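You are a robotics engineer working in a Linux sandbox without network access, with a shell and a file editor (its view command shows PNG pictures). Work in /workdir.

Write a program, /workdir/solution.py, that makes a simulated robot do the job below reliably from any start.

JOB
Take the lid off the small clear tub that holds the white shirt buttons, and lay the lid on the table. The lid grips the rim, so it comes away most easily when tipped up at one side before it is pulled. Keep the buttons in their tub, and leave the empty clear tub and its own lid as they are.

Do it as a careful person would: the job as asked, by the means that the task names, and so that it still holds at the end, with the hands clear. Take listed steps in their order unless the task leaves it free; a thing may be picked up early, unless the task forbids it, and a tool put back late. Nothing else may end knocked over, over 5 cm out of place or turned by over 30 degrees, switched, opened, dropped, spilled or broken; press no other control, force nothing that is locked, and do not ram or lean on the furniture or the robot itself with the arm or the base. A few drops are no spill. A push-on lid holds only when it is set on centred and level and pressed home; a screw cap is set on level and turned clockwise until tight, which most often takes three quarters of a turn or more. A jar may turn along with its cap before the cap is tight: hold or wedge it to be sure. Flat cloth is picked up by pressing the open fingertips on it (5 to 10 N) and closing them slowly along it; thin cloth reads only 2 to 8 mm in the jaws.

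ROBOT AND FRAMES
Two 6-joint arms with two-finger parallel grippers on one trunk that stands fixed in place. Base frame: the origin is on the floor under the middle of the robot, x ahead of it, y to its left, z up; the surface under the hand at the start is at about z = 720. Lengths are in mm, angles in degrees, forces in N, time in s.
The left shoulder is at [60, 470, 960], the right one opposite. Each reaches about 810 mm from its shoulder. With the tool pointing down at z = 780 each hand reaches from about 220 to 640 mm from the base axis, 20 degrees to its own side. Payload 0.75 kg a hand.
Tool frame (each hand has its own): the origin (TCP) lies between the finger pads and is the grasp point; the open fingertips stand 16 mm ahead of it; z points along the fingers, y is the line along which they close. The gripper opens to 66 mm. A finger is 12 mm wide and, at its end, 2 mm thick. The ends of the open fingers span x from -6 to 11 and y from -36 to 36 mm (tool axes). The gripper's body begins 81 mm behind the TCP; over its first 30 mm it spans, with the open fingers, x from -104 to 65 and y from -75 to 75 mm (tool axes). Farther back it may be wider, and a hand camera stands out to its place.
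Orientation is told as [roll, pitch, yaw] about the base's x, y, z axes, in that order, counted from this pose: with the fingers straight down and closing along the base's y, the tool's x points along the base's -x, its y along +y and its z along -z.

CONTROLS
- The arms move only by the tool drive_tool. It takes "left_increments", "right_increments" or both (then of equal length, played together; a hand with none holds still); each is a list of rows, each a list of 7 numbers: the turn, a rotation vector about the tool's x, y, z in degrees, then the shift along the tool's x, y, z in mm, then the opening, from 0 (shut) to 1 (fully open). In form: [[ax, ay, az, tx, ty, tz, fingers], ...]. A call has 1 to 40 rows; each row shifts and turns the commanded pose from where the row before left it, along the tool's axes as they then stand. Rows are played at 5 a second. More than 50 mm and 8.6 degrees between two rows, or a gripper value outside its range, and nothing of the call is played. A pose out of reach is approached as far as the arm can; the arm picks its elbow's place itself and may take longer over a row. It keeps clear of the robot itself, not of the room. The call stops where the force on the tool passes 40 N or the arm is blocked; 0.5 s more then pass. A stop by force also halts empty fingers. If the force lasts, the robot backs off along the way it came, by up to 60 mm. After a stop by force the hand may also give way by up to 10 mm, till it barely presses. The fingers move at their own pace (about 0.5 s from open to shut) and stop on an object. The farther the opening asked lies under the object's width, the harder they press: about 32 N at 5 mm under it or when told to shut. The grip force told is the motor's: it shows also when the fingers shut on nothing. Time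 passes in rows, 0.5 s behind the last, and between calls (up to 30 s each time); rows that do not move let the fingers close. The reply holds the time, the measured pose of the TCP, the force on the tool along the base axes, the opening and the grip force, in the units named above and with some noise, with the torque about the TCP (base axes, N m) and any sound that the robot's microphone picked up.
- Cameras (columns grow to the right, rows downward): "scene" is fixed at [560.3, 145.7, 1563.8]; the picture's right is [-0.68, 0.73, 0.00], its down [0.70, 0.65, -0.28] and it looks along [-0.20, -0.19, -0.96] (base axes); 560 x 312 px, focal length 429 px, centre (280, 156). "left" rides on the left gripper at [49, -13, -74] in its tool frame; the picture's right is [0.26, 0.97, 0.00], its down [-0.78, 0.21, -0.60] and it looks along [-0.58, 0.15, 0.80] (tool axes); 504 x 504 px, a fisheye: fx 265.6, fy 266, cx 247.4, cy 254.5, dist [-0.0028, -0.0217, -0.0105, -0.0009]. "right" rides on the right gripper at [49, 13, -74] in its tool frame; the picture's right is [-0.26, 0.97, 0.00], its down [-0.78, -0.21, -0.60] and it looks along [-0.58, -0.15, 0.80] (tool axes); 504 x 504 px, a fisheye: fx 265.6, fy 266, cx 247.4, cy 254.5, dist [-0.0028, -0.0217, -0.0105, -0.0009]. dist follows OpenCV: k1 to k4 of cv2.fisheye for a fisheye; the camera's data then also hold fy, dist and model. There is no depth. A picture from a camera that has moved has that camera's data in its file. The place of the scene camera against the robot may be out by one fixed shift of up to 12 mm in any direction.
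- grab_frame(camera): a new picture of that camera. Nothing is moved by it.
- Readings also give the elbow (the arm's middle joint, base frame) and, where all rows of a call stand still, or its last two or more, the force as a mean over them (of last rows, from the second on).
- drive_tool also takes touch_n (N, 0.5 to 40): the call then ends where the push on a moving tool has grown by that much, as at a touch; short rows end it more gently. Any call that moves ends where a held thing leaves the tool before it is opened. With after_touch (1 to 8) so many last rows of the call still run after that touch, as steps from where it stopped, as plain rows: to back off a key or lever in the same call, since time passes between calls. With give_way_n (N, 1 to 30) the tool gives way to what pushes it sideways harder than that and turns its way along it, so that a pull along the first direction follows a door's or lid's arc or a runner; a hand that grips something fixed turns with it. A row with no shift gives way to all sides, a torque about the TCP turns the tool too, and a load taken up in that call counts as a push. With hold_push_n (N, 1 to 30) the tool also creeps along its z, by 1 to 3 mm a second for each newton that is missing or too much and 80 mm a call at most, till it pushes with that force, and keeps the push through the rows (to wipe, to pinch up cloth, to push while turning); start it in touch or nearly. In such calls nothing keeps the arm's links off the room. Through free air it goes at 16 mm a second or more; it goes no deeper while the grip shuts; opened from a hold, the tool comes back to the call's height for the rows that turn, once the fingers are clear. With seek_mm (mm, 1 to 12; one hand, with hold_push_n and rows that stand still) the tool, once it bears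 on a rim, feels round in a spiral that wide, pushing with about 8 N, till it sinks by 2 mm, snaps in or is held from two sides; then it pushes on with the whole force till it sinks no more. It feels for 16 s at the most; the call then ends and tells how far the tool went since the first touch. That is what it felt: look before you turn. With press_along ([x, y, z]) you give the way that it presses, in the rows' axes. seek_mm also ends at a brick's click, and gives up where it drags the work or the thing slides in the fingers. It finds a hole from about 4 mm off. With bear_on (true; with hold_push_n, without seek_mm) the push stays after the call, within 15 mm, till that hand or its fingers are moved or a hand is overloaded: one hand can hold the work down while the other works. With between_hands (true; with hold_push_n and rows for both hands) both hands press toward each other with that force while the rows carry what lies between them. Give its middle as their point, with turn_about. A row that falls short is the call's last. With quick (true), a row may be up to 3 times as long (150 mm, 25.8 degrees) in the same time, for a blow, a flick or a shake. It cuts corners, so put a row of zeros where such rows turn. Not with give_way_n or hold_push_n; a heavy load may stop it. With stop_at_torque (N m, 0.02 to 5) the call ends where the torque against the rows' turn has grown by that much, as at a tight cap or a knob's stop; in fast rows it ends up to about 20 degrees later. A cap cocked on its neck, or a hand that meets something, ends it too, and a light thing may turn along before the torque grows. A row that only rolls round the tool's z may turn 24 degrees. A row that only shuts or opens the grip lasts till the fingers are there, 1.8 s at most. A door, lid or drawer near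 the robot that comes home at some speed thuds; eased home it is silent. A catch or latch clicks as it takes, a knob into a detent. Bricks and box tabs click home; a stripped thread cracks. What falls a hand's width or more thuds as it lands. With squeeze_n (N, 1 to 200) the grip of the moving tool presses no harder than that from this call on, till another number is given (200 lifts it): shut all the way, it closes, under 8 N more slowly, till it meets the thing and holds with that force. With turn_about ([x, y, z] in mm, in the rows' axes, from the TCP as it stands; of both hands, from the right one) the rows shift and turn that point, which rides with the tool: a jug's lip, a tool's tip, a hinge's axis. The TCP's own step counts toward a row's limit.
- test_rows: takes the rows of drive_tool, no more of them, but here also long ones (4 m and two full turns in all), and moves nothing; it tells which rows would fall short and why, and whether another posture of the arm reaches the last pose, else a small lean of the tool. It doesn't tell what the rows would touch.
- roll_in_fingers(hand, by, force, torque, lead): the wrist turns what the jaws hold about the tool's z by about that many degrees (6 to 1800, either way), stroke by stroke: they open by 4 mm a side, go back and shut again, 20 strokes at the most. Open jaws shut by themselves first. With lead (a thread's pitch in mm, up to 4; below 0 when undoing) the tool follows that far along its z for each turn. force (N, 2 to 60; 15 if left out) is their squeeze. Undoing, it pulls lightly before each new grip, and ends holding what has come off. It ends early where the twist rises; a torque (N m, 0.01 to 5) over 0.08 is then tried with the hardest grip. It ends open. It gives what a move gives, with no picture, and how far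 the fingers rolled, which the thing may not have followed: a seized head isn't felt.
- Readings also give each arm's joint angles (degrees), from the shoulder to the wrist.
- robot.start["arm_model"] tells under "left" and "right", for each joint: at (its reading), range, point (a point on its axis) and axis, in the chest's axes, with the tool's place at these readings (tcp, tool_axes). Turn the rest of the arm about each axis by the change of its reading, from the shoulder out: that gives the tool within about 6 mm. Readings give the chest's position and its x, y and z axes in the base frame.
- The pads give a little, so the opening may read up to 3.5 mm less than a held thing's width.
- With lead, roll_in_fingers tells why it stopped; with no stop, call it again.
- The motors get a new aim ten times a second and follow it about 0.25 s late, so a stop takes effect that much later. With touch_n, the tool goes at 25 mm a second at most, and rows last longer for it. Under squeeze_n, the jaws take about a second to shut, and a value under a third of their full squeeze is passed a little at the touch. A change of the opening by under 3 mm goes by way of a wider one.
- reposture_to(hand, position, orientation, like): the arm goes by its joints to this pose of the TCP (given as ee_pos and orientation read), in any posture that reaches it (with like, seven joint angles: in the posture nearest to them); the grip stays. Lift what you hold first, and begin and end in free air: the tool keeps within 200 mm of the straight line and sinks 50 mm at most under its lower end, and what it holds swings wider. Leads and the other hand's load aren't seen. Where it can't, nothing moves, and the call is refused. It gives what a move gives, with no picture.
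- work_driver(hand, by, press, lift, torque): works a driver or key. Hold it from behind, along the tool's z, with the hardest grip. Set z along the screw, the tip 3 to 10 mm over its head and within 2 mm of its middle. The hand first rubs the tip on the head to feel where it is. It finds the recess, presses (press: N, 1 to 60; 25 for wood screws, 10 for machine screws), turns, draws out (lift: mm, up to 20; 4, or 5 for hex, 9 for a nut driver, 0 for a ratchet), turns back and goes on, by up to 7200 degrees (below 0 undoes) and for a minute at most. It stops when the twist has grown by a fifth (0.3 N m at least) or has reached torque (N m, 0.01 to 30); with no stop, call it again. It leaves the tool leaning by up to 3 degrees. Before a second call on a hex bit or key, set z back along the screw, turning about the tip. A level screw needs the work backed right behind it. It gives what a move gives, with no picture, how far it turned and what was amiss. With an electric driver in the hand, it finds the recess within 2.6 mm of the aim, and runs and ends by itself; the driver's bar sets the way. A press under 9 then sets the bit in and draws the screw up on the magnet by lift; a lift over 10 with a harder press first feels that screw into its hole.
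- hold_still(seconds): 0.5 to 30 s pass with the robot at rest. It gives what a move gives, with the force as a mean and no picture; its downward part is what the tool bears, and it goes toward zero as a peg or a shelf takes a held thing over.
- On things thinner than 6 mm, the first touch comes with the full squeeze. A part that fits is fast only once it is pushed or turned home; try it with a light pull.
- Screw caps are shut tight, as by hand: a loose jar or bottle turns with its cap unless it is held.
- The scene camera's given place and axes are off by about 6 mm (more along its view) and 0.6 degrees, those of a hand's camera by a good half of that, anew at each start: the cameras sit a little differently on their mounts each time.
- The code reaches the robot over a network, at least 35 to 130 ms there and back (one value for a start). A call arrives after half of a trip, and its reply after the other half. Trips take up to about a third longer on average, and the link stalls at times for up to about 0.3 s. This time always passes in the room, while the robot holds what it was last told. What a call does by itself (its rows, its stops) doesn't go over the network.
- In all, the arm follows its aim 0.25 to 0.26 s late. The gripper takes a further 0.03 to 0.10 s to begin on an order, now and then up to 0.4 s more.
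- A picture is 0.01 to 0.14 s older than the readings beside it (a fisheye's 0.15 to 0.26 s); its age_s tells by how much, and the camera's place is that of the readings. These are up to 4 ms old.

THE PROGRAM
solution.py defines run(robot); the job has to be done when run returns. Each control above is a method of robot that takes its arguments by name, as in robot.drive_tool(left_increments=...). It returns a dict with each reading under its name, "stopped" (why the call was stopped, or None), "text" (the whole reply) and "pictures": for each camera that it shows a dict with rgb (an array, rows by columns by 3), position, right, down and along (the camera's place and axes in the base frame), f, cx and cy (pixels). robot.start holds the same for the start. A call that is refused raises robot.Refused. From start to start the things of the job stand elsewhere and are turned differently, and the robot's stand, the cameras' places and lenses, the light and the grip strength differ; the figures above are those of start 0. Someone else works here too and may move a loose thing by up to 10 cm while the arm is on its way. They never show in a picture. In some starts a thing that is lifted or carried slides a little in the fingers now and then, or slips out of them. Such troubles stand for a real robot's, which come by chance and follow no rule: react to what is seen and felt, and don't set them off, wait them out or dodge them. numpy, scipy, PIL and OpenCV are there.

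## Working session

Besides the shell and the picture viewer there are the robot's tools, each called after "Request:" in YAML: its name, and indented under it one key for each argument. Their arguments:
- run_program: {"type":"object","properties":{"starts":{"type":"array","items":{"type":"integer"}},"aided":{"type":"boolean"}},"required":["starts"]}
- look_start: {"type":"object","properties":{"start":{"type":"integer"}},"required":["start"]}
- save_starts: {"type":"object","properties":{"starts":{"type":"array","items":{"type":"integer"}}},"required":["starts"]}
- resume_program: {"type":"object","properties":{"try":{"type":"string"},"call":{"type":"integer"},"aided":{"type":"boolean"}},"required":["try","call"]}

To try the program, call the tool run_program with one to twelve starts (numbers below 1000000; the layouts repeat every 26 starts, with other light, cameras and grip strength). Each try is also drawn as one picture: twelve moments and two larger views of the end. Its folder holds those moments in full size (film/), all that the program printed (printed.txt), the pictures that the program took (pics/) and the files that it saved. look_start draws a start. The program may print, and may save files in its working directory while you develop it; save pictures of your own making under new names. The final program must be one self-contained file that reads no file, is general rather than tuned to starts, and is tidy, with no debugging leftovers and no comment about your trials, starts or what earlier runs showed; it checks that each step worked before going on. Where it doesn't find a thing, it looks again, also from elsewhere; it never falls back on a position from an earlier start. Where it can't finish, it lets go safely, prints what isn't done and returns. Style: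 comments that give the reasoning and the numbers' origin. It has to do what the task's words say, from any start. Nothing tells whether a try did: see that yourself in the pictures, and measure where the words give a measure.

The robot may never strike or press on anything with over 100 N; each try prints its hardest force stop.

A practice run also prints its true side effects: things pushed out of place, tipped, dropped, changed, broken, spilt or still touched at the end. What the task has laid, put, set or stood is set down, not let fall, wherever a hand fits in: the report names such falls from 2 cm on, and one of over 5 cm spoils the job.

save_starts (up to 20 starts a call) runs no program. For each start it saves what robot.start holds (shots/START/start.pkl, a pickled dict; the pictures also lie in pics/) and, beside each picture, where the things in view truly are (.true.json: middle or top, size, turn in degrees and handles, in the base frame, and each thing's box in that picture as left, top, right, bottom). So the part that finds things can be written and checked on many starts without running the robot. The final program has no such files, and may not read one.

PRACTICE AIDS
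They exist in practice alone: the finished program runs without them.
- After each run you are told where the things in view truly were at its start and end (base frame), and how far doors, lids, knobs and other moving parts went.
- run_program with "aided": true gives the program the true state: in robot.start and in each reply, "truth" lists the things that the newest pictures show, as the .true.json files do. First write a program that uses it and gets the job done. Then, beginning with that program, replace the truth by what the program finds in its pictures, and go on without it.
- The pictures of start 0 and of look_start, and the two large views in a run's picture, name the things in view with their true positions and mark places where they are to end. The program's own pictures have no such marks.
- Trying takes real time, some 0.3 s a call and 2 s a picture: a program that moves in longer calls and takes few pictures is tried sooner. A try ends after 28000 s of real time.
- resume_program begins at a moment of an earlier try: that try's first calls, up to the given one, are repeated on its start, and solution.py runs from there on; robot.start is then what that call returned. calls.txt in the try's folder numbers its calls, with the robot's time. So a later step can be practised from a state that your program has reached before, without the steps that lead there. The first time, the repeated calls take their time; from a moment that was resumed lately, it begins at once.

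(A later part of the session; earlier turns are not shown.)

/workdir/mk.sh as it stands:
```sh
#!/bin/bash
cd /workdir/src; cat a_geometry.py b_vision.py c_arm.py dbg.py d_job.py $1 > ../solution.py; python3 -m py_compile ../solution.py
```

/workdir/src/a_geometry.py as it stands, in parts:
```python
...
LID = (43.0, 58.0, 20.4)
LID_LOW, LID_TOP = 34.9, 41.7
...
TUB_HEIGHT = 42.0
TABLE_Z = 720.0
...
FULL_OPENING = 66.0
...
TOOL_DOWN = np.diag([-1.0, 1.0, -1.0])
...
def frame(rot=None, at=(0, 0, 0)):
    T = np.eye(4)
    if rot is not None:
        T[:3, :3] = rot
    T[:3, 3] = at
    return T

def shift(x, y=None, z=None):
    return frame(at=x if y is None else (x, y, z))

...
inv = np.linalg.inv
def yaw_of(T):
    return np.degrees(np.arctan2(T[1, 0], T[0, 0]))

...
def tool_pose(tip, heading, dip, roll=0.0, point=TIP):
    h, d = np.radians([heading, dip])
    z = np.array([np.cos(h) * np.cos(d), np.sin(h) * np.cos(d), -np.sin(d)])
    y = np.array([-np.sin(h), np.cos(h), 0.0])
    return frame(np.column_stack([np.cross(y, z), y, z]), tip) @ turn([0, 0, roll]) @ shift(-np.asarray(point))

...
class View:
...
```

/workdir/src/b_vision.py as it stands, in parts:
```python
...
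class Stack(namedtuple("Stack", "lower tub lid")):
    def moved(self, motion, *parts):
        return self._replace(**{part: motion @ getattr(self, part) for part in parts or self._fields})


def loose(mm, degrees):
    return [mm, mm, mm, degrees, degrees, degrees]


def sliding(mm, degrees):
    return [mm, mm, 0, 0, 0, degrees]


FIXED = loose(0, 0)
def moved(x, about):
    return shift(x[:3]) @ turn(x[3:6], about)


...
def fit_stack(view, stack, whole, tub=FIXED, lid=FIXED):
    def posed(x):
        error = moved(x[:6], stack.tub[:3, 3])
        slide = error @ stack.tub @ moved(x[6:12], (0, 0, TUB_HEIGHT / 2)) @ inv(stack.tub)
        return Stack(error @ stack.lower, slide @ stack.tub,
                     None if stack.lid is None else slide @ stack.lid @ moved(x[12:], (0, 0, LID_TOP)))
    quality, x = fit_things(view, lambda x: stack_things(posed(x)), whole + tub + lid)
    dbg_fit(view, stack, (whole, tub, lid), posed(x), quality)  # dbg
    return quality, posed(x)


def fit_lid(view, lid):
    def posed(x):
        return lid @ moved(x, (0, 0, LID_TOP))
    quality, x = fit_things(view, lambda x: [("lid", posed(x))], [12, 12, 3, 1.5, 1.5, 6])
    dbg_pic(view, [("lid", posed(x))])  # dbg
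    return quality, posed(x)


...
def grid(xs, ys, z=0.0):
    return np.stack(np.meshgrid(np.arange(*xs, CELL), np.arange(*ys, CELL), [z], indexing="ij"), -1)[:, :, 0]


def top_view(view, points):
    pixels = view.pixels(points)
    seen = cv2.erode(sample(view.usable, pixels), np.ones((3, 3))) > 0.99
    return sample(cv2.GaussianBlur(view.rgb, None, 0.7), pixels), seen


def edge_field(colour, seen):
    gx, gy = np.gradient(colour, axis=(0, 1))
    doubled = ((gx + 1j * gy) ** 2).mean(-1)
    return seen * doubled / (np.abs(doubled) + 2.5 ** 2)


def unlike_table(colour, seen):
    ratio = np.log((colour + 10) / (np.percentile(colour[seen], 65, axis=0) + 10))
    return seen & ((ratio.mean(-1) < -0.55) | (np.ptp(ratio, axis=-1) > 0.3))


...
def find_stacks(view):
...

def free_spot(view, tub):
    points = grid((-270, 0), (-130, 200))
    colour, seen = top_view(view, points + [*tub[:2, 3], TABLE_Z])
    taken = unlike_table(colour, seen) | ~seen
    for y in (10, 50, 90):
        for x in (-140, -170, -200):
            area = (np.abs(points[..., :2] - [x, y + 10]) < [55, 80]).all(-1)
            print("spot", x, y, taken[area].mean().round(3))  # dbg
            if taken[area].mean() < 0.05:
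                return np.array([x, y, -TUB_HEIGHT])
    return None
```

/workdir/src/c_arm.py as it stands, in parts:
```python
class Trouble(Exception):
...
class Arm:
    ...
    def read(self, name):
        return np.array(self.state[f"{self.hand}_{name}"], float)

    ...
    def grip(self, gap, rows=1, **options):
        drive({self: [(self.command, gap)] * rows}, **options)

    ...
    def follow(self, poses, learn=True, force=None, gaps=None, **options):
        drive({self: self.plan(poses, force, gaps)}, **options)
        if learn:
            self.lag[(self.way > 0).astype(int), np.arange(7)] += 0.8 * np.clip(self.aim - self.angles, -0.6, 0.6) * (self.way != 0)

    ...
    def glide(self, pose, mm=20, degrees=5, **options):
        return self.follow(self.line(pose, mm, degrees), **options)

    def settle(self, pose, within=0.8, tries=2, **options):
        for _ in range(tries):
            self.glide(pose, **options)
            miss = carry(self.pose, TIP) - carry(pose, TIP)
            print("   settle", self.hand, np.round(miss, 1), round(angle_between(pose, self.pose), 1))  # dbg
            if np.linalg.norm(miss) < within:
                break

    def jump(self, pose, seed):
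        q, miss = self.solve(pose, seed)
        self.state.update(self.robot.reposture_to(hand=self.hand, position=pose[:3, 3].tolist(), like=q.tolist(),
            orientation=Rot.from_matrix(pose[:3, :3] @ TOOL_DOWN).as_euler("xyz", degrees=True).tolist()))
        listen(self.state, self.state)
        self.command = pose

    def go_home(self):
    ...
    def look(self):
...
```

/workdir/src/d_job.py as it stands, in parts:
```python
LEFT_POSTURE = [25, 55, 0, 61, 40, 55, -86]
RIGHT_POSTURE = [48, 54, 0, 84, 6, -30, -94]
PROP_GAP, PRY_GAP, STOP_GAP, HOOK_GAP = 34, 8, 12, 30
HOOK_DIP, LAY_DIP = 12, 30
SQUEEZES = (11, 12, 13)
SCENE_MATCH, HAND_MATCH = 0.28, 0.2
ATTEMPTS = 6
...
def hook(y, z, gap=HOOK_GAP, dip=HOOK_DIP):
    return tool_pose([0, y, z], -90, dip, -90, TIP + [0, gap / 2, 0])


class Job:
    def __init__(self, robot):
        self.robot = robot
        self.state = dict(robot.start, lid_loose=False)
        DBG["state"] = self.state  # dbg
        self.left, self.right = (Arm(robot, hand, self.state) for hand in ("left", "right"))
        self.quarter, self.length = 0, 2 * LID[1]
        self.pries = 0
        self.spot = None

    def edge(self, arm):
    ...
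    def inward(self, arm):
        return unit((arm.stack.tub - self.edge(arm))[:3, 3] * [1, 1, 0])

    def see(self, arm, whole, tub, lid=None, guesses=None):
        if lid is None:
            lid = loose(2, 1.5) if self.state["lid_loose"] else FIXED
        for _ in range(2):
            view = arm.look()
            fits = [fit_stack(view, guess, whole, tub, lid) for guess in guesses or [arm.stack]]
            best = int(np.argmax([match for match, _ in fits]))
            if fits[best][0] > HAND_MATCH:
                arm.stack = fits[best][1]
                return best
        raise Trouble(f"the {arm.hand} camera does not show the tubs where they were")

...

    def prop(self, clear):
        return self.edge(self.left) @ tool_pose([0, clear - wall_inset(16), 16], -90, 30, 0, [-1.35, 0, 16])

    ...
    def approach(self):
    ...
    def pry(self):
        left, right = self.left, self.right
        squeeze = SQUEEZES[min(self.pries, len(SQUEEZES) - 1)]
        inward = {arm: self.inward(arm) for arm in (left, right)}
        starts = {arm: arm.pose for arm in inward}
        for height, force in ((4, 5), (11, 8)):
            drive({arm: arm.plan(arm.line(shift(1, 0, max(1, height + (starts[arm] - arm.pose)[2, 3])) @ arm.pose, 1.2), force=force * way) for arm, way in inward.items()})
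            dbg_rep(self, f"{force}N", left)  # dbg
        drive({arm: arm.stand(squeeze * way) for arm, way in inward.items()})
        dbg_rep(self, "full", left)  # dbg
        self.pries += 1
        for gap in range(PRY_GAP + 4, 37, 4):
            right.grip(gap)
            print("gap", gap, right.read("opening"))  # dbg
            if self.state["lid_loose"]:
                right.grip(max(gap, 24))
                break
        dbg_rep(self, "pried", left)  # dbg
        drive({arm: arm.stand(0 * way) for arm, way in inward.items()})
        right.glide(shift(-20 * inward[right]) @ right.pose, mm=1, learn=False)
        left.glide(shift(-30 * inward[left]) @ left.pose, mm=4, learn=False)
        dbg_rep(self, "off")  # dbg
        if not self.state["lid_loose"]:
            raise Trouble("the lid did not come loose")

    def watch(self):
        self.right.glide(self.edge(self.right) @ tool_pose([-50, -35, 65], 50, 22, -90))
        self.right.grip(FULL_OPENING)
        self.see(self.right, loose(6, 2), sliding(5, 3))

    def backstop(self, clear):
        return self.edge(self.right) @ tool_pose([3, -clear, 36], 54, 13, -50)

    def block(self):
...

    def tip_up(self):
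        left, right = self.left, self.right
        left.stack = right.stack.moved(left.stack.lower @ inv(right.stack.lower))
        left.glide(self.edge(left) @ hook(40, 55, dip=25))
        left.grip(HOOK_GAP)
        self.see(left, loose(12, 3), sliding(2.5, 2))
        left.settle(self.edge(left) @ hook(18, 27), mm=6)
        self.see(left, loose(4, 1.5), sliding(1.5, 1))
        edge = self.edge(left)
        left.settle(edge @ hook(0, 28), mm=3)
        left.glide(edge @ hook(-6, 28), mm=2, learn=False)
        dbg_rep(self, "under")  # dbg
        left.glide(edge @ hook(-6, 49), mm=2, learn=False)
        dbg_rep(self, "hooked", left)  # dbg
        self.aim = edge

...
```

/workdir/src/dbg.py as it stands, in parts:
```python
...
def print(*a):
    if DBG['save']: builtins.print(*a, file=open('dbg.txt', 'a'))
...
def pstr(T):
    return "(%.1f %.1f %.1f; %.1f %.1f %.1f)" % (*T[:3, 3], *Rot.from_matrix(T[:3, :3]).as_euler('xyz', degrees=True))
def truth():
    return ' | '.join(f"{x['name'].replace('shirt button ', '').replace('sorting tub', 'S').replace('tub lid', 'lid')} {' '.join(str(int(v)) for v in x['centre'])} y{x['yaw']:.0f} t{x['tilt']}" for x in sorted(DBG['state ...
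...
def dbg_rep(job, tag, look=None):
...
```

View /workdir/pics/a.png

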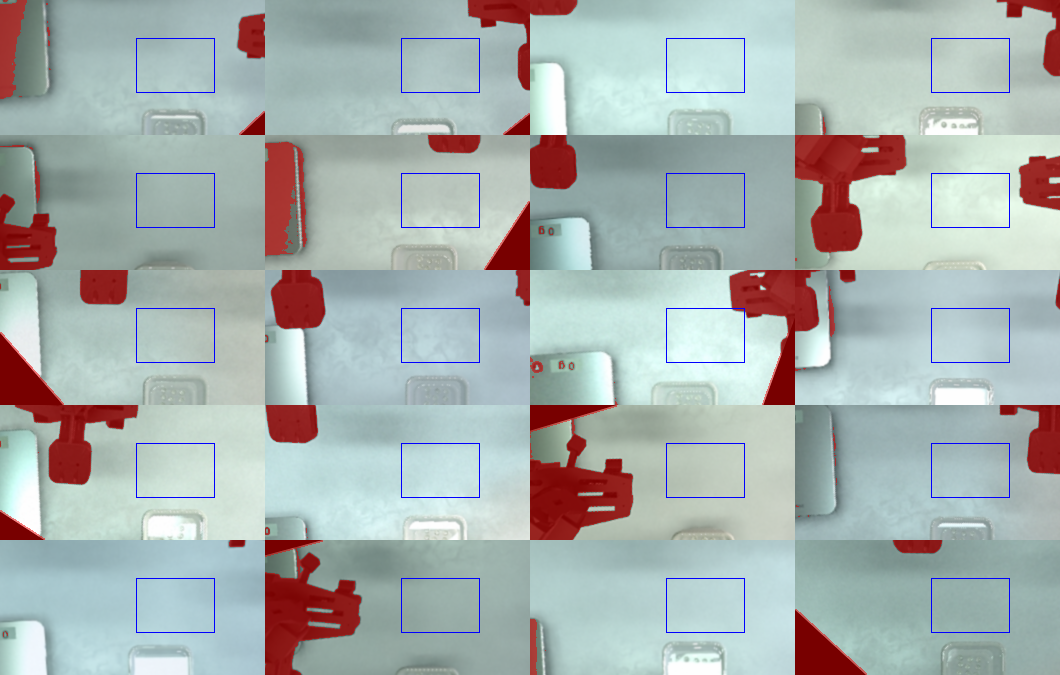

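View /workdir/runs/025_start10/film.png

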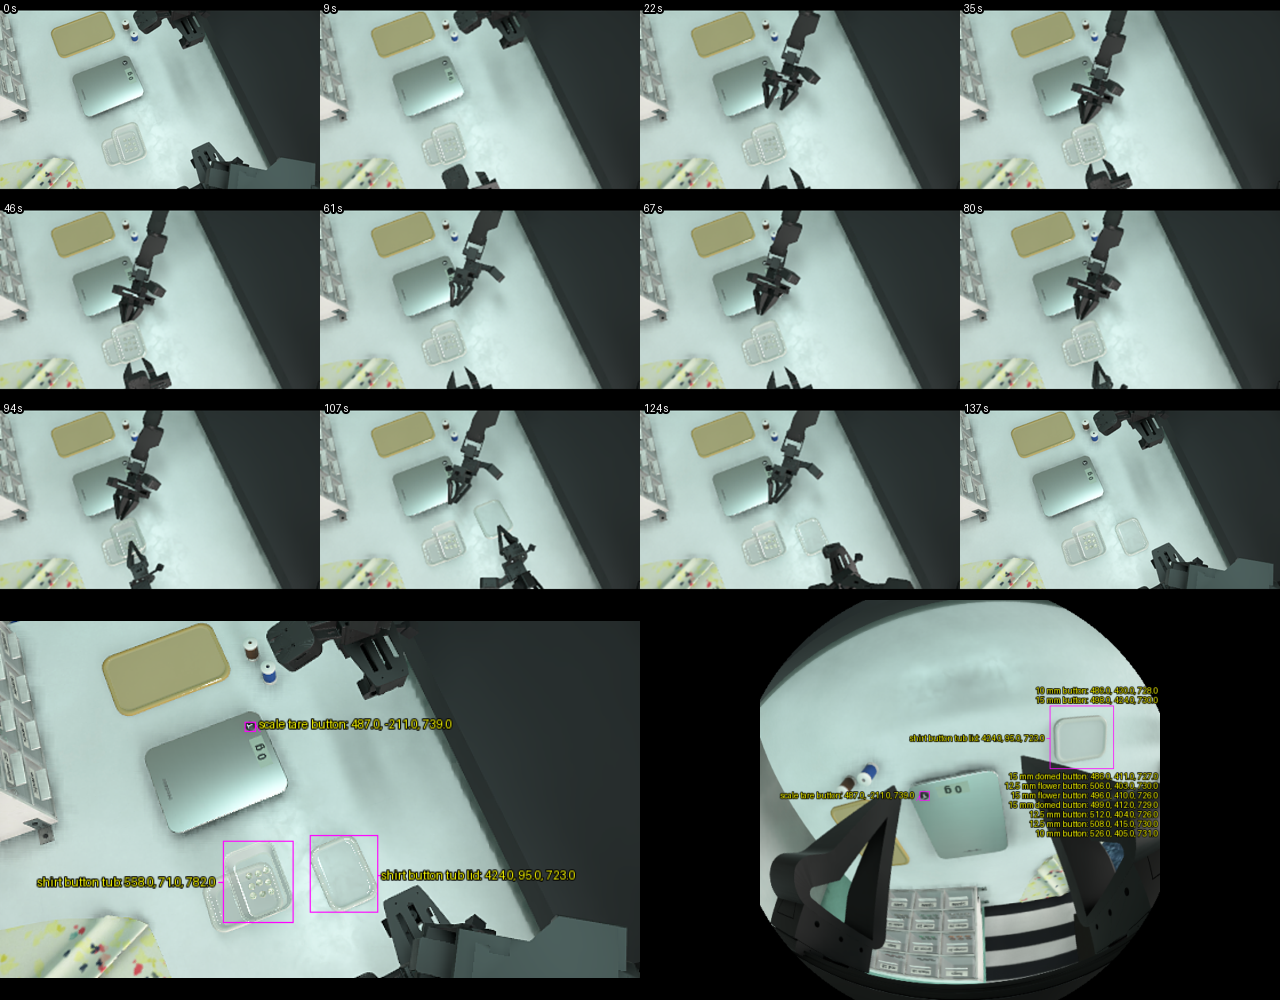

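```bash
cd /workdir && python3 - <<'E'
s=open('/workdir/src/d_job.py').read()
def rep(a,b):
    global s
    assert a in s, a
    s=s.replace(a,b)
def cut(a,b,new):
    global s
    i=s.index(a); j=s.index(b,i) if b else len(s)
    s=s[:i]+new+s[j:]
rep("SCENE_MATCH, HAND_MATCH = 0.28, 0.2","SCENE_MATCH, HAND_MATCH = 0.28, 0.22")
rep("        self.spot = None\n","        self.place = None\n")
cut("    def see(self","    def prop(self",'''    def see(self, arm, whole, tub, guesses=None, least=HAND_MATCH):
        lid = loose(2, 1.5) if self.state["lid_loose"] else FIXED
        for wider in (1, 2):
            view = arm.look()
            fits = [fit_stack(view, guess, wider * whole, tub, wider * lid) for guess in guesses or [arm.stack]]
            best = int(np.argmax([match for match, _ in fits]))
            if fits[best][0] > least:
                arm.stack = fits[best][1]
                return best
        raise Trouble(f"the {arm.hand} camera does not show the tubs where they were")

    def scene(self):
        return View(self.robot.grab_frame(camera="scene")["pictures"]["scene"])

    def overviews(self):
        yield self.scene()
        for arm, y in ((self.left, 350), (self.right, -350)):
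            arm.jump(frame(TOOL_DOWN, [330, y, TABLE_Z + 260]), arm.rest)
        yield self.scene()
        for arm, y in ((self.left, 250), (self.left, 50), (self.right, -200)):
            arm.jump(frame(TOOL_DOWN, [400, y, TABLE_Z + 260]), arm.rest)
            yield arm.look()

    def locate(self):
        for view in self.overviews():
            found = [stack for match, stack in find_stacks(view) if match > SCENE_MATCH]
            if found:
                return found
        raise Trouble("the button tub is not to be seen")

    def find(self):
        left, right = self.left, self.right
        found = self.locate()
        left.jump(shift(found[0].tub[:3, 3]) @ tool_pose([0, 120, 100], -90, 55), LEFT_POSTURE)
        self.place = found[self.see(left, loose(14, 3), sliding(5, 3), found, least=0.3)].tub
        self.quarter = int(np.round((-10 - yaw_of(self.place)) / 90))
        self.length = 2 * LID[1 - self.quarter % 2]
        left.glide(self.edge(left) @ tool_pose([0, 35, 30], -90, 30))
        self.see(left, loose(6, 2), sliding(2, 1.5), least=0.3)
        right.stack = left.stack.moved(self.place @ inv(left.stack.tub))
        right.jump(self.edge(right) @ tool_pose([-100, -57, 125], 45, 20, -90), RIGHT_POSTURE)
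        self.see(right, loose(14, 3), sliding(1, 1))
        right.glide(self.edge(right) @ tool_pose([-45, -35, 55], 50, 20, -60))
        self.see(right, loose(6, 2), sliding(1, 1))

''')
rep('''        self.pries += 1
''','''        self.pries += 1
        self.state["lid_loose"] = False
''')
cut("    def tip_up(self)",None,'''    def holding(self):
        return 0.8 < self.left.read("opening") < 10 and self.left.gap == 0

    def take(self):
        left, right = self.left, self.right
        left.stack = right.stack.moved(left.stack.lower @ inv(right.stack.lower))
        left.glide(self.edge(left) @ hook(40, 55, dip=25))
        left.grip(HOOK_GAP)
        self.see(left, loose(12, 3), sliding(2.5, 2))
        left.settle(self.edge(left) @ hook(18, 27), mm=6)
        self.see(left, loose(4, 1.5), sliding(1.5, 1))
        edge = self.edge(left)
        left.settle(edge @ hook(0, 28), mm=3)
        left.glide(edge @ hook(-6, 28), mm=2, learn=False)
        dbg_rep(self, "under")  # dbg
        if not self.state["lid_loose"]:
            raise Trouble("the lid has snapped back on")
        left.glide(edge @ hook(-6, 48), mm=2, learn=False)
        dbg_rep(self, "hooked", left)  # dbg
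        left.glide(edge @ hook(-42, 69, dip=8), mm=3)
        dbg_rep(self, "tipped")  # dbg
        gaps = (26, 22, 18, 14, 11)
        left.follow([edge @ hook(-42, 69, gap, 8) for gap in gaps], gaps=gaps)
        dbg_rep(self, "narrow", left)  # dbg
        right.glide(shift(0, 0, 10) @ self.backstop(30), mm=5)
        left.grip(0, rows=2, squeeze_n=12)
        dbg_rep(self, "pinched", left)  # dbg
        if not self.holding():
            raise Trouble("the jaws shut beside the lid")
        left.glide(edge @ hook(-42, 95, 6, 8), mm=6)
        dbg_rep(self, "lifted")  # dbg

    def lay(self, offset):
        left = self.left
        spot = shift(offset) @ self.edge(left)
        left.glide(spot @ hook(-44, 140, 6))
        left.glide(spot @ hook(-44, 85, 6, LAY_DIP), mm=10)
        left.glide(spot @ hook(-44, 58, 6, LAY_DIP), mm=4)
        dbg_rep(self, "far edge down", left)  # dbg
        if not self.holding():
            raise Trouble("the lid slipped out of the jaws")
        heights = np.linspace(58, 9, 18)
        gaps = np.linspace(8, 50, len(heights))
        reach = self.length - 24
        left.follow([spot @ hook(np.sqrt(reach ** 2 - z ** 2) - self.length, z, gap, LAY_DIP) for z, gap in zip(heights, gaps)], gaps=gaps, learn=False)
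        dbg_rep(self, "lowered", left)  # dbg
        left.glide(spot @ hook(25, 9, 50, 58), mm=3, degrees=3, learn=False)
        dbg_rep(self, "out", left)  # dbg
        left.glide(spot @ hook(35, 70, 50, 58))
        left.grip(FULL_OPENING, squeeze_n=200)
        dbg_rep(self, "laid")  # dbg
        match, lid = fit_lid(left.look(), shift(offset + [0, 8, -LID_LOW]) @ left.stack.tub)
        print("! laid", round(match, 2), pstr(inv(spot) @ lid @ shift(0, 0, LID_LOW)), truth())  # dbg
        right = self.right
        right.stack = right.stack.moved(shift(-5 * self.inward(right)), "tub")._replace(lid=None)
        self.watch()

    def retreat(self):
        for arm in (self.left, self.right):
            arm.go_home()


def run(robot):
    job = Job(robot)
    for _ in range(3):
        try:
            job.find()
            if not job.state["lid_loose"]:
                job.approach()
                job.pry()
            job.block()
            offset = free_spot(job.scene(), job.place)
            job.take()
            job.lay(offset)
            job.retreat()
            job.scene()  # dbg
            return
        except Trouble as trouble:
            print("TROUBLE", trouble)
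            job.retreat()
''')
rep('''dbg_rep(self, f"{force}N", left)''','''dbg_rep(self, f"{force}N")''')
open('/workdir/src/d_job.py','w').write(s)
s=open('/workdir/src/b_vision.py').read()
rep("return [mm, mm, mm, degrees, degrees, degrees]","return np.array([mm, mm, mm, degrees, degrees, degrees], float)")
rep("return [mm, mm, 0, 0, 0, degrees]","return np.array([mm, mm, 0, 0, 0, degrees], float)")
rep("whole + tub + lid)","np.r_[whole, tub, lid])")
cut("def free_spot",None,'''def free_spot(view, tub):
    points = grid((-270, 0), (-130, 200))
    colour, seen = top_view(view, points + [*tub[:2, 3], TABLE_Z])
    taken = unlike_table(colour, seen) | ~seen | (np.abs(edge_field(colour, seen)) > 0.8)
    for y in (10, 50, 90):
        for x in (-140, -170, -200):
            area = (np.abs(points[..., :2] - [x, y + 10]) < [50, 75]).all(-1)
            print("! spot", x, y, taken[area].mean().round(3))  # dbg
            if taken[area].mean() < 0.04:
                return np.array([x, y, -TUB_HEIGHT])
    raise Trouble("no free table is to be seen beside the tub")
''')
open('/workdir/src/b_vision.py','w').write(s)
E
./mk.sh
```

```text
(no output)
```

Request:
run_program:
  starts: [1,9,11,12,13,14,15,16]
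  aided: true

```text
start 1: the program ran to its end; ended at 144 s after 88 calls; force stops 0; side effects: none; picture: runs/026_start1/film.png
truly, at the start (base frame, mm): shirt button tub middle [560.0, 79.0, 782.0], turned 0.0 degrees; white table top [570.0, 165.0, 720.0], turned -90.0 degrees; shirt button tub lid middle [560.0, 79.0, 801.0], turned 0.0 degrees; 11 mm shirt button middle [547.0, 83.0, 766.0], turned -8.0 degrees; 11 mm shirt button middle [560.0, 77.0, 766.0], turned 58.0 degrees; 11 mm shirt button middle [576.0, 94.0, 766.0], turned 82.0 degrees; 15 mm domed button middle [485.0, 411.0, 727.0], turned -26.0 degrees; 12.5 mm flower button middle [505.0, 403.0, 730.0], turned 52.0 degrees; 15 mm flower button middle [495.0, 410.0, 726.0], turned 81.0 degrees; 15 mm domed button middle [499.0, 413.0, 729.0], turned 84.0 degrees; 11 mm shirt button middle [572.0, 61.0, 766.0], turned 41.0 degrees; 12.5 mm button middle [512.0, 405.0, 726.0], turned 176.0 degrees; 12.5 mm button middle [508.0, 415.0, 730.0], turned -53.0 degrees; 10 mm button middle [526.0, 405.0, 731.0], turned -140.0 degrees; 15 mm button middle [498.0, 424.0, 730.0], turned 48.0 degrees; 10 mm button middle [486.0, 430.0, 728.0], turned -159.0 degrees
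truly, at the end (base frame, mm): shirt button tub middle [554.0, 71.0, 782.0], turned -1.0 degrees; white table top [570.0, 165.0, 720.0], turned -90.0 degrees; shirt button tub lid middle [416.0, 87.0, 723.0], turned 2.0 degrees; 11 mm shirt button middle [542.0, 89.0, 766.0], turned -6.0 degrees; 11 mm shirt button middle [541.0, 74.0, 766.0], turned -8.0 degrees; 11 mm shirt button middle [556.0, 88.0, 766.0], turned 50.0 degrees; 11 mm shirt button middle [538.0, 55.0, 766.0], turned -5.0 degrees; 11 mm shirt button middle [555.0, 69.0, 766.0], turned 58.0 degrees; 11 mm shirt button middle [571.0, 85.0, 766.0], turned 81.0 degrees; 15 mm domed button middle [485.0, 411.0, 727.0], turned -26.0 degrees; 12.5 mm flower button middle [505.0, 403.0, 730.0], turned 52.0 degrees; 11 mm shirt button middle [551.0, 55.0, 766.0], turned 74.0 degrees; 11 mm shirt button middle [568.0, 70.0, 766.0], turned 41.0 degrees; 15 mm flower button middle [495.0, 410.0, 726.0], turned 81.0 degrees; 15 mm domed button middle [499.0, 413.0, 729.0], turned 84.0 degrees; 12.5 mm button middle [512.0, 405.0, 726.0], turned 176.0 degrees
truly, parts that move: scale tare button slides from 0 (shut) to 2 (open) mm: -0 at the start, -0 to -0 on the way, -0 at the end; bottom left notions cabinet drawer slides from 0 (shut) to 125 (open) mm: 0 at the start, 0 to 0 on the way, 0 at the end

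start 9: the program ran to its end; ended at 142 s after 86 calls; force stops 0; side effects: none; picture: runs/026_start9/film.png
truly, at the start (base frame, mm): shirt button tub middle [560.0, 79.0, 782.0], turned 0.0 degrees; white table top [570.0, 165.0, 720.0], turned -90.0 degrees; shirt button tub lid middle [560.0, 79.0, 801.0], turned 0.0 degrees; 15 mm domed button middle [486.0, 411.0, 727.0], turned -26.0 degrees; 12.5 mm flower button middle [506.0, 403.0, 730.0], turned 52.0 degrees; 15 mm domed button middle [499.0, 412.0, 729.0], turned 84.0 degrees; 12.5 mm button middle [508.0, 415.0, 730.0], turned -54.0 degrees; 10 mm button middle [526.0, 405.0, 731.0], turned -140.0 degrees; 15 mm button middle [498.0, 424.0, 730.0], turned 48.0 degrees; 10 mm button middle [486.0, 430.0, 728.0], turned -159.0 degrees; 12.5 mm domed button middle [540.0, 405.0, 734.0], turned -161.0 degrees; 12.5 mm button middle [520.0, 416.0, 728.0], turned -97.0 degrees; 15 mm flower button middle [515.0, 426.0, 730.0], turned 102.0 degrees; sorting tub lid middle [590.0, 80.0, 758.0], turned -90.0 degrees; 12.5 mm flower button middle [486.0, 442.0, 728.0], turned -63.0 degrees; 15 mm domed button middle [547.0, 408.0, 732.0], turned 43.0 degrees
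truly, at the end (base frame, mm): shirt button tub middle [558.0, 72.0, 782.0], turned 0.0 degrees; white table top [570.0, 165.0, 720.0], turned -90.0 degrees; shirt button tub lid middle [420.0, 102.0, 723.0], turned 0.0 degrees; 11 mm shirt button middle [546.0, 90.0, 766.0], turned -6.0 degrees; 11 mm shirt button middle [546.0, 74.0, 766.0], turned -8.0 degrees; 11 mm shirt button middle [560.0, 89.0, 766.0], turned 50.0 degrees; 15 mm domed button middle [486.0, 411.0, 727.0], turned -26.0 degrees; 12.5 mm flower button middle [506.0, 403.0, 730.0], turned 52.0 degrees; 11 mm shirt button middle [542.0, 55.0, 766.0], turned -4.0 degrees; 15 mm flower button middle [496.0, 410.0, 726.0], turned 81.0 degrees; 15 mm domed button middle [499.0, 412.0, 729.0], turned 84.0 degrees; 11 mm shirt button middle [559.0, 69.0, 766.0], turned 58.0 degrees; 11 mm shirt button middle [575.0, 85.0, 766.0], turned 82.0 degrees; 12.5 mm button middle [508.0, 415.0, 730.0], turned -54.0 degrees; 10 mm button middle [526.0, 405.0, 731.0], turned -140.0 degrees; 15 mm button middle [498.0, 424.0, 730.0], turned 48.0 degrees
truly, parts that move: scale tare button slides from 0 (shut) to 2 (open) mm: -0 at the start, -0 to -0 on the way, -0 at the end

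start 11: the program ran to its end; ended at 153 s after 87 calls; force stops 0; side effects: none; picture: runs/026_start11/film.png
truly, at the start (base frame, mm): shirt button tub middle [560.0, 79.0, 782.0], turned 0.0 degrees; white table top [570.0, 165.0, 720.0], turned -90.0 degrees; scale middle [380.0, -260.0, 729.0], turned -87.0 degrees; shirt button tub lid middle [560.0, 79.0, 801.0], turned 0.0 degrees; scale tare button middle [297.0, -319.0, 739.0], slid to -0.0 (shut 0.0, open 2.0); 11 mm shirt button middle [560.0, 77.0, 766.0], turned 58.0 degrees; 11 mm shirt button middle [572.0, 61.0, 766.0], turned 41.0 degrees; sorting tub lid middle [590.0, 80.0, 758.0], turned -90.0 degrees; sorting tub middle [590.0, 80.0, 740.0], turned -90.0 degrees; 15 mm domed button middle [486.0, 411.0, 727.0], turned -26.0 degrees; 15 mm domed button middle [499.0, 412.0, 729.0], turned 84.0 degrees; 12.5 mm button middle [512.0, 404.0, 726.0], turned 176.0 degrees; 12.5 mm button middle [508.0, 415.0, 730.0], turned -54.0 degrees; 10 mm button middle [526.0, 405.0, 731.0], turned -140.0 degrees; 15 mm button middle [498.0, 424.0, 730.0], turned 48.0 degrees; 12.5 mm button middle [535.0, 403.0, 729.0], turned 42.0 degrees
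truly, at the end (base frame, mm): shirt button tub middle [557.0, 68.0, 782.0], turned -3.0 degrees; white table top [570.0, 165.0, 720.0], turned -90.0 degrees; scale middle [380.0, -260.0, 729.0], turned -87.0 degrees; shirt button tub lid middle [415.0, 99.0, 723.0], turned -2.0 degrees; scale tare button middle [297.0, -319.0, 739.0], slid to -0.0 (shut 0.0, open 2.0); 11 mm shirt button middle [541.0, 52.0, 766.0], turned -7.0 degrees; 11 mm shirt button middle [546.0, 85.0, 766.0], turned -8.0 degrees; 11 mm shirt button middle [545.0, 71.0, 766.0], turned -11.0 degrees; 11 mm shirt button middle [554.0, 52.0, 766.0], turned 72.0 degrees; 11 mm shirt button middle [560.0, 84.0, 766.0], turned 47.0 degrees; 11 mm shirt button middle [569.0, 49.0, 766.0], turned 38.0 degrees; 11 mm shirt button middle [558.0, 66.0, 766.0], turned 55.0 degrees; 11 mm shirt button middle [575.0, 80.0, 766.0], turned 79.0 degrees; 11 mm shirt button middle [571.0, 67.0, 766.0], turned 38.0 degrees; sorting tub lid middle [589.0, 79.0, 758.0], turned -90.0 degrees; sorting tub middle [589.0, 80.0, 740.0], turned -91.0 degrees
truly, parts that move: scale tare button slides from 0 (shut) to 2 (open) mm: -0 at the start, -0 to -0 on the way, -0 at the end

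start 12: the program ran to its end; ended at 147 s after 84 calls; force stops 0; side effects: none; picture: runs/026_start12/film.png
truly, at the start (base frame, mm): shirt button tub middle [560.0, 29.0, 782.0], turned 0.0 degrees; white table top [570.0, 115.0, 720.0], turned -90.0 degrees; shirt button tub lid middle [560.0, 29.0, 801.0], turned 0.0 degrees; 11 mm shirt button middle [544.0, 13.0, 766.0], turned -4.0 degrees; 11 mm shirt button middle [572.0, 11.0, 766.0], turned 41.0 degrees; scale middle [466.0, -310.0, 729.0], turned -87.0 degrees; 11 mm shirt button middle [573.0, 29.0, 766.0], turned 41.0 degrees; 11 mm shirt button middle [576.0, 44.0, 766.0], turned 82.0 degrees; sorting tub lid middle [590.0, 30.0, 758.0], turned -90.0 degrees; sorting tub middle [590.0, 30.0, 740.0], turned -90.0 degrees; scale tare button middle [383.0, -370.0, 739.0], slid to -0.0 (shut 0.0, open 2.0); 15 mm domed button middle [486.0, 361.0, 727.0], turned -26.0 degrees; 15 mm button middle [498.0, 374.0, 730.0], turned 48.0 degrees; 12.5 mm button middle [535.0, 353.0, 729.0], turned 42.0 degrees; 12.5 mm domed button middle [540.0, 355.0, 734.0], turned -161.0 degrees; 12.5 mm flower button middle [535.0, 353.0, 726.0], turned 172.0 degrees
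truly, at the end (base frame, mm): shirt button tub middle [553.0, 21.0, 782.0], turned 0.0 degrees; white table top [570.0, 115.0, 720.0], turned -90.0 degrees; 11 mm shirt button middle [540.0, 5.0, 766.0], turned -4.0 degrees; 11 mm shirt button middle [553.0, 5.0, 766.0], turned 73.0 degrees; 11 mm shirt button middle [543.0, 24.0, 766.0], turned -8.0 degrees; 11 mm shirt button middle [567.0, 3.0, 766.0], turned 42.0 degrees; 11 mm shirt button middle [556.0, 19.0, 766.0], turned 59.0 degrees; shirt button tub lid middle [416.0, 54.0, 723.0], turned -1.0 degrees; 11 mm shirt button middle [544.0, 39.0, 766.0], turned -6.0 degrees; 11 mm shirt button middle [568.0, 21.0, 766.0], turned 41.0 degrees; scale middle [466.0, -310.0, 729.0], turned -87.0 degrees; 11 mm shirt button middle [557.0, 38.0, 766.0], turned 48.0 degrees; 11 mm shirt button middle [572.0, 45.0, 766.0], turned 80.0 degrees; sorting tub lid middle [591.0, 29.0, 758.0], turned -89.0 degrees; scale tare button middle [383.0, -370.0, 739.0], slid to -0.0 (shut 0.0, open 2.0); sorting tub middle [590.0, 30.0, 740.0], turned -90.0 degrees
truly, parts that move: scale tare button slides from 0 (shut) to 2 (open) mm: -0 at the start, -0 to -0 on the way, -0 at the end

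start 13: the program ran to its end; ended at 151 s after 82 calls; force stops 0; side effects: none; picture: runs/026_start13/film.png
truly, at the start (base frame, mm): shirt button tub middle [560.0, 79.0, 782.0], turned 0.0 degrees; white table top [570.0, 165.0, 720.0], turned -90.0 degrees; shirt button tub lid middle [560.0, 79.0, 801.0], turned 0.0 degrees; 11 mm shirt button middle [547.0, 82.0, 766.0], turned -8.0 degrees; 11 mm shirt button middle [560.0, 77.0, 766.0], turned 58.0 degrees; sorting tub lid middle [590.0, 80.0, 758.0], turned -90.0 degrees; 15 mm domed button middle [486.0, 411.0, 727.0], turned -26.0 degrees; 12.5 mm flower button middle [506.0, 403.0, 730.0], turned 52.0 degrees; 15 mm flower button middle [496.0, 410.0, 726.0], turned 81.0 degrees; 15 mm domed button middle [499.0, 412.0, 729.0], turned 84.0 degrees; 12.5 mm button middle [512.0, 404.0, 726.0], turned 176.0 degrees; 12.5 mm button middle [508.0, 415.0, 730.0], turned -54.0 degrees; 15 mm button middle [498.0, 424.0, 730.0], turned 48.0 degrees; 10 mm button middle [486.0, 430.0, 728.0], turned -159.0 degrees; 10 mm button middle [526.0, 405.0, 731.0], turned -140.0 degrees; sorting tub middle [590.0, 80.0, 740.0], turned -90.0 degrees
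truly, at the end (base frame, mm): shirt button tub middle [559.0, 69.0, 782.0], turned -2.0 degrees; white table top [570.0, 165.0, 720.0], turned -90.0 degrees; shirt button tub lid middle [412.0, 92.0, 723.0], turned 0.0 degrees; 11 mm shirt button middle [543.0, 53.0, 766.0], turned -6.0 degrees; 11 mm shirt button middle [556.0, 53.0, 766.0], turned 73.0 degrees; 11 mm shirt button middle [547.0, 72.0, 766.0], turned -9.0 degrees; 11 mm shirt button middle [560.0, 67.0, 766.0], turned 56.0 degrees; 11 mm shirt button middle [548.0, 86.0, 766.0], turned -7.0 degrees; 11 mm shirt button middle [572.0, 50.0, 766.0], turned 40.0 degrees; 11 mm shirt button middle [562.0, 85.0, 766.0], turned 49.0 degrees; 11 mm shirt button middle [573.0, 68.0, 766.0], turned 39.0 degrees; 11 mm shirt button middle [576.0, 82.0, 766.0], turned 80.0 degrees; 15 mm domed button middle [486.0, 411.0, 727.0], turned -26.0 degrees; 12.5 mm flower button middle [506.0, 403.0, 730.0], turned 52.0 degrees; sorting tub lid middle [590.0, 79.0, 758.0], turned -90.0 degrees; 15 mm flower button middle [496.0, 410.0, 726.0], turned 81.0 degrees
truly, parts that move: scale tare button slides from 0 (shut) to 2 (open) mm: -0 at the start, -0 to -0 on the way, -0 at the end

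start 14: the program ran to its end; ended at 148 s after 87 calls; force stops 0; side effects: none; picture: runs/026_start14/film.png
truly, at the start (base frame, mm): shirt button tub middle [560.0, 79.0, 782.0], turned 0.0 degrees; white table top [570.0, 165.0, 720.0], turned -90.0 degrees; 12.5 mm flower button middle [506.0, 403.0, 730.0], turned 52.0 degrees; 15 mm domed button middle [486.0, 411.0, 727.0], turned -26.0 degrees; 15 mm domed button middle [499.0, 412.0, 729.0], turned 84.0 degrees; 15 mm flower button middle [496.0, 410.0, 726.0], turned 81.0 degrees; 12.5 mm button middle [508.0, 415.0, 730.0], turned -54.0 degrees; 12.5 mm button middle [512.0, 404.0, 726.0], turned 176.0 degrees; 15 mm button middle [498.0, 424.0, 730.0], turned 48.0 degrees; 12.5 mm domed button middle [540.0, 405.0, 734.0], turned -161.0 degrees; 10 mm button middle [486.0, 430.0, 728.0], turned -159.0 degrees; 12.5 mm button middle [520.0, 416.0, 728.0], turned -97.0 degrees; 15 mm flower button middle [515.0, 426.0, 730.0], turned 102.0 degrees; 15 mm domed button middle [547.0, 408.0, 732.0], turned 43.0 degrees; 15 mm flower button middle [531.0, 423.0, 731.0], turned -61.0 degrees; mixed button tub middle [543.0, 433.0, 745.0], turned -93.0 degrees
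truly, at the end (base frame, mm): shirt button tub middle [557.0, 68.0, 782.0], turned -2.0 degrees; white table top [570.0, 165.0, 720.0], turned -90.0 degrees; 12.5 mm flower button middle [506.0, 403.0, 730.0], turned 52.0 degrees; 15 mm domed button middle [486.0, 411.0, 727.0], turned -26.0 degrees; 15 mm domed button middle [499.0, 412.0, 729.0], turned 84.0 degrees; 15 mm flower button middle [496.0, 410.0, 726.0], turned 81.0 degrees; 12.5 mm button middle [508.0, 415.0, 730.0], turned -54.0 degrees; 15 mm button middle [498.0, 424.0, 730.0], turned 48.0 degrees; 10 mm button middle [486.0, 430.0, 728.0], turned -159.0 degrees; 12.5 mm button middle [494.0, 427.0, 726.0], turned -141.0 degrees; 15 mm flower button middle [515.0, 426.0, 730.0], turned 102.0 degrees; 12.5 mm flower button middle [513.0, 426.0, 727.0], turned -52.0 degrees; 12.5 mm flower button middle [486.0, 442.0, 728.0], turned -63.0 degrees; 15 mm flower button middle [519.0, 437.0, 733.0], turned -81.0 degrees; mixed button tub middle [543.0, 433.0, 745.0], turned -93.0 degrees; 12.5 mm flower button middle [495.0, 440.0, 726.0], turned 36.0 degrees

start 15: the program ran to its end; ended at 148 s after 88 calls; force stops 0; side effects: none; picture: runs/026_start15/film.png
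truly, at the start (base frame, mm): shirt button tub middle [560.0, 79.0, 782.0], turned 0.0 degrees; white table top [570.0, 165.0, 720.0], turned -90.0 degrees; shirt button tub lid middle [560.0, 79.0, 801.0], turned 0.0 degrees; 11 mm shirt button middle [548.0, 98.0, 766.0], turned -6.0 degrees; 11 mm shirt button middle [562.0, 97.0, 766.0], turned 50.0 degrees; sorting tub lid middle [590.0, 80.0, 758.0], turned -90.0 degrees; scale middle [403.0, -260.0, 729.0], turned -87.0 degrees; sorting tub middle [590.0, 80.0, 740.0], turned -90.0 degrees; 15 mm domed button middle [485.0, 411.0, 727.0], turned -26.0 degrees; 15 mm domed button middle [499.0, 413.0, 729.0], turned 84.0 degrees; scale tare button middle [320.0, -319.0, 739.0], slid to -0.0 (shut 0.0, open 2.0); 15 mm button middle [498.0, 424.0, 730.0], turned 48.0 degrees; 12.5 mm flower button middle [486.0, 442.0, 728.0], turned -63.0 degrees; mixed button tub middle [543.0, 433.0, 745.0], turned -93.0 degrees; 12.5 mm flower button middle [487.0, 463.0, 728.0], turned -12.0 degrees; mixed button tub lid middle [547.0, 437.0, 723.0], turned -93.0 degrees
truly, at the end (base frame, mm): shirt button tub middle [562.0, 72.0, 782.0], turned 0.0 degrees; white table top [570.0, 165.0, 720.0], turned -90.0 degrees; shirt button tub lid middle [426.0, 109.0, 723.0], turned -1.0 degrees; 11 mm shirt button middle [550.0, 89.0, 766.0], turned -6.0 degrees; 11 mm shirt button middle [549.0, 72.0, 766.0], turned -8.0 degrees; 11 mm shirt button middle [564.0, 88.0, 766.0], turned 50.0 degrees; 11 mm shirt button middle [545.0, 51.0, 766.0], turned -5.0 degrees; 11 mm shirt button middle [562.0, 67.0, 766.0], turned 57.0 degrees; 11 mm shirt button middle [578.0, 84.0, 766.0], turned 81.0 degrees; 11 mm shirt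 button middle [558.0, 52.0, 766.0], turned 74.0 degrees; 11 mm shirt button middle [575.0, 68.0, 766.0], turned 40.0 degrees; sorting tub lid middle [590.0, 81.0, 758.0], turned -90.0 degrees; 11 mm shirt button middle [573.0, 49.0, 766.0], turned 40.0 degrees; scale middle [403.0, -260.0, 729.0], turned -87.0 degrees; sorting tub middle [590.0, 81.0, 740.0], turned -90.0 degrees; 15 mm domed button middle [485.0, 411.0, 727.0], turned -26.0 degrees
truly, parts that move: scale tare button slides from 0 (shut) to 2 (open) mm: -0 at the start, -0 to -0 on the way, -0 at the end

start 16: the program ran to its end; ended at 150 s after 88 calls; force stops 0; side effects: none; picture: runs/026_start16/film.png
truly, at the start (base frame, mm): shirt button tub middle [560.0, 79.0, 782.0], turned 0.0 degrees; white table top [570.0, 165.0, 720.0], turned -90.0 degrees; shirt button tub lid middle [560.0, 79.0, 801.0], turned 0.0 degrees; 15 mm domed button middle [486.0, 411.0, 727.0], turned -26.0 degrees; 12.5 mm flower button middle [506.0, 403.0, 730.0], turned 52.0 degrees; sorting tub lid middle [590.0, 80.0, 758.0], turned -90.0 degrees; 15 mm domed button middle [499.0, 412.0, 729.0], turned 84.0 degrees; 12.5 mm button middle [508.0, 415.0, 730.0], turned -54.0 degrees; 15 mm button middle [498.0, 424.0, 730.0], turned 48.0 degrees; 10 mm button middle [486.0, 430.0, 728.0], turned -159.0 degrees; 12.5 mm domed button middle [540.0, 405.0, 734.0], turned -161.0 degrees; 12.5 mm button middle [520.0, 416.0, 728.0], turned -97.0 degrees; sorting tub middle [590.0, 80.0, 740.0], turned -90.0 degrees; 15 mm flower button middle [515.0, 426.0, 730.0], turned 102.0 degrees; 12.5 mm flower button middle [486.0, 442.0, 728.0], turned -63.0 degrees; 15 mm domed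 button middle [547.0, 408.0, 732.0], turned 43.0 degrees
truly, at the end (base frame, mm): shirt button tub middle [558.0, 68.0, 782.0], turned -1.0 degrees; white table top [570.0, 165.0, 720.0], turned -90.0 degrees; shirt button tub lid middle [418.0, 81.0, 723.0], turned 0.0 degrees; 11 mm shirt button middle [546.0, 86.0, 766.0], turned -6.0 degrees; 11 mm shirt button middle [545.0, 71.0, 766.0], turned -8.0 degrees; 11 mm shirt button middle [560.0, 85.0, 766.0], turned 50.0 degrees; 11 mm shirt button middle [549.0, 61.0, 766.0], turned 87.0 degrees; 11 mm shirt button middle [542.0, 52.0, 766.0], turned -5.0 degrees; 11 mm shirt button middle [559.0, 66.0, 766.0], turned 57.0 degrees; 11 mm shirt button middle [575.0, 82.0, 766.0], turned 81.0 degrees; 11 mm shirt button middle [572.0, 67.0, 766.0], turned 40.0 degrees; 15 mm domed button middle [486.0, 411.0, 727.0], turned -26.0 degrees; 12.5 mm flower button middle [506.0, 403.0, 730.0], turned 52.0 degrees; 15 mm domed button middle [499.0, 412.0, 729.0], turned 84.0 degrees; sorting tub lid middle [590.0, 80.0, 758.0], turned -90.0 degrees; 11 mm shirt button middle [570.0, 50.0, 766.0], turned 40.0 degrees
truly, parts that move: scale tare button slides from 0 (shut) to 2 (open) mm: -0 at the start, -0 to -0 on the way, -0 at the end
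```

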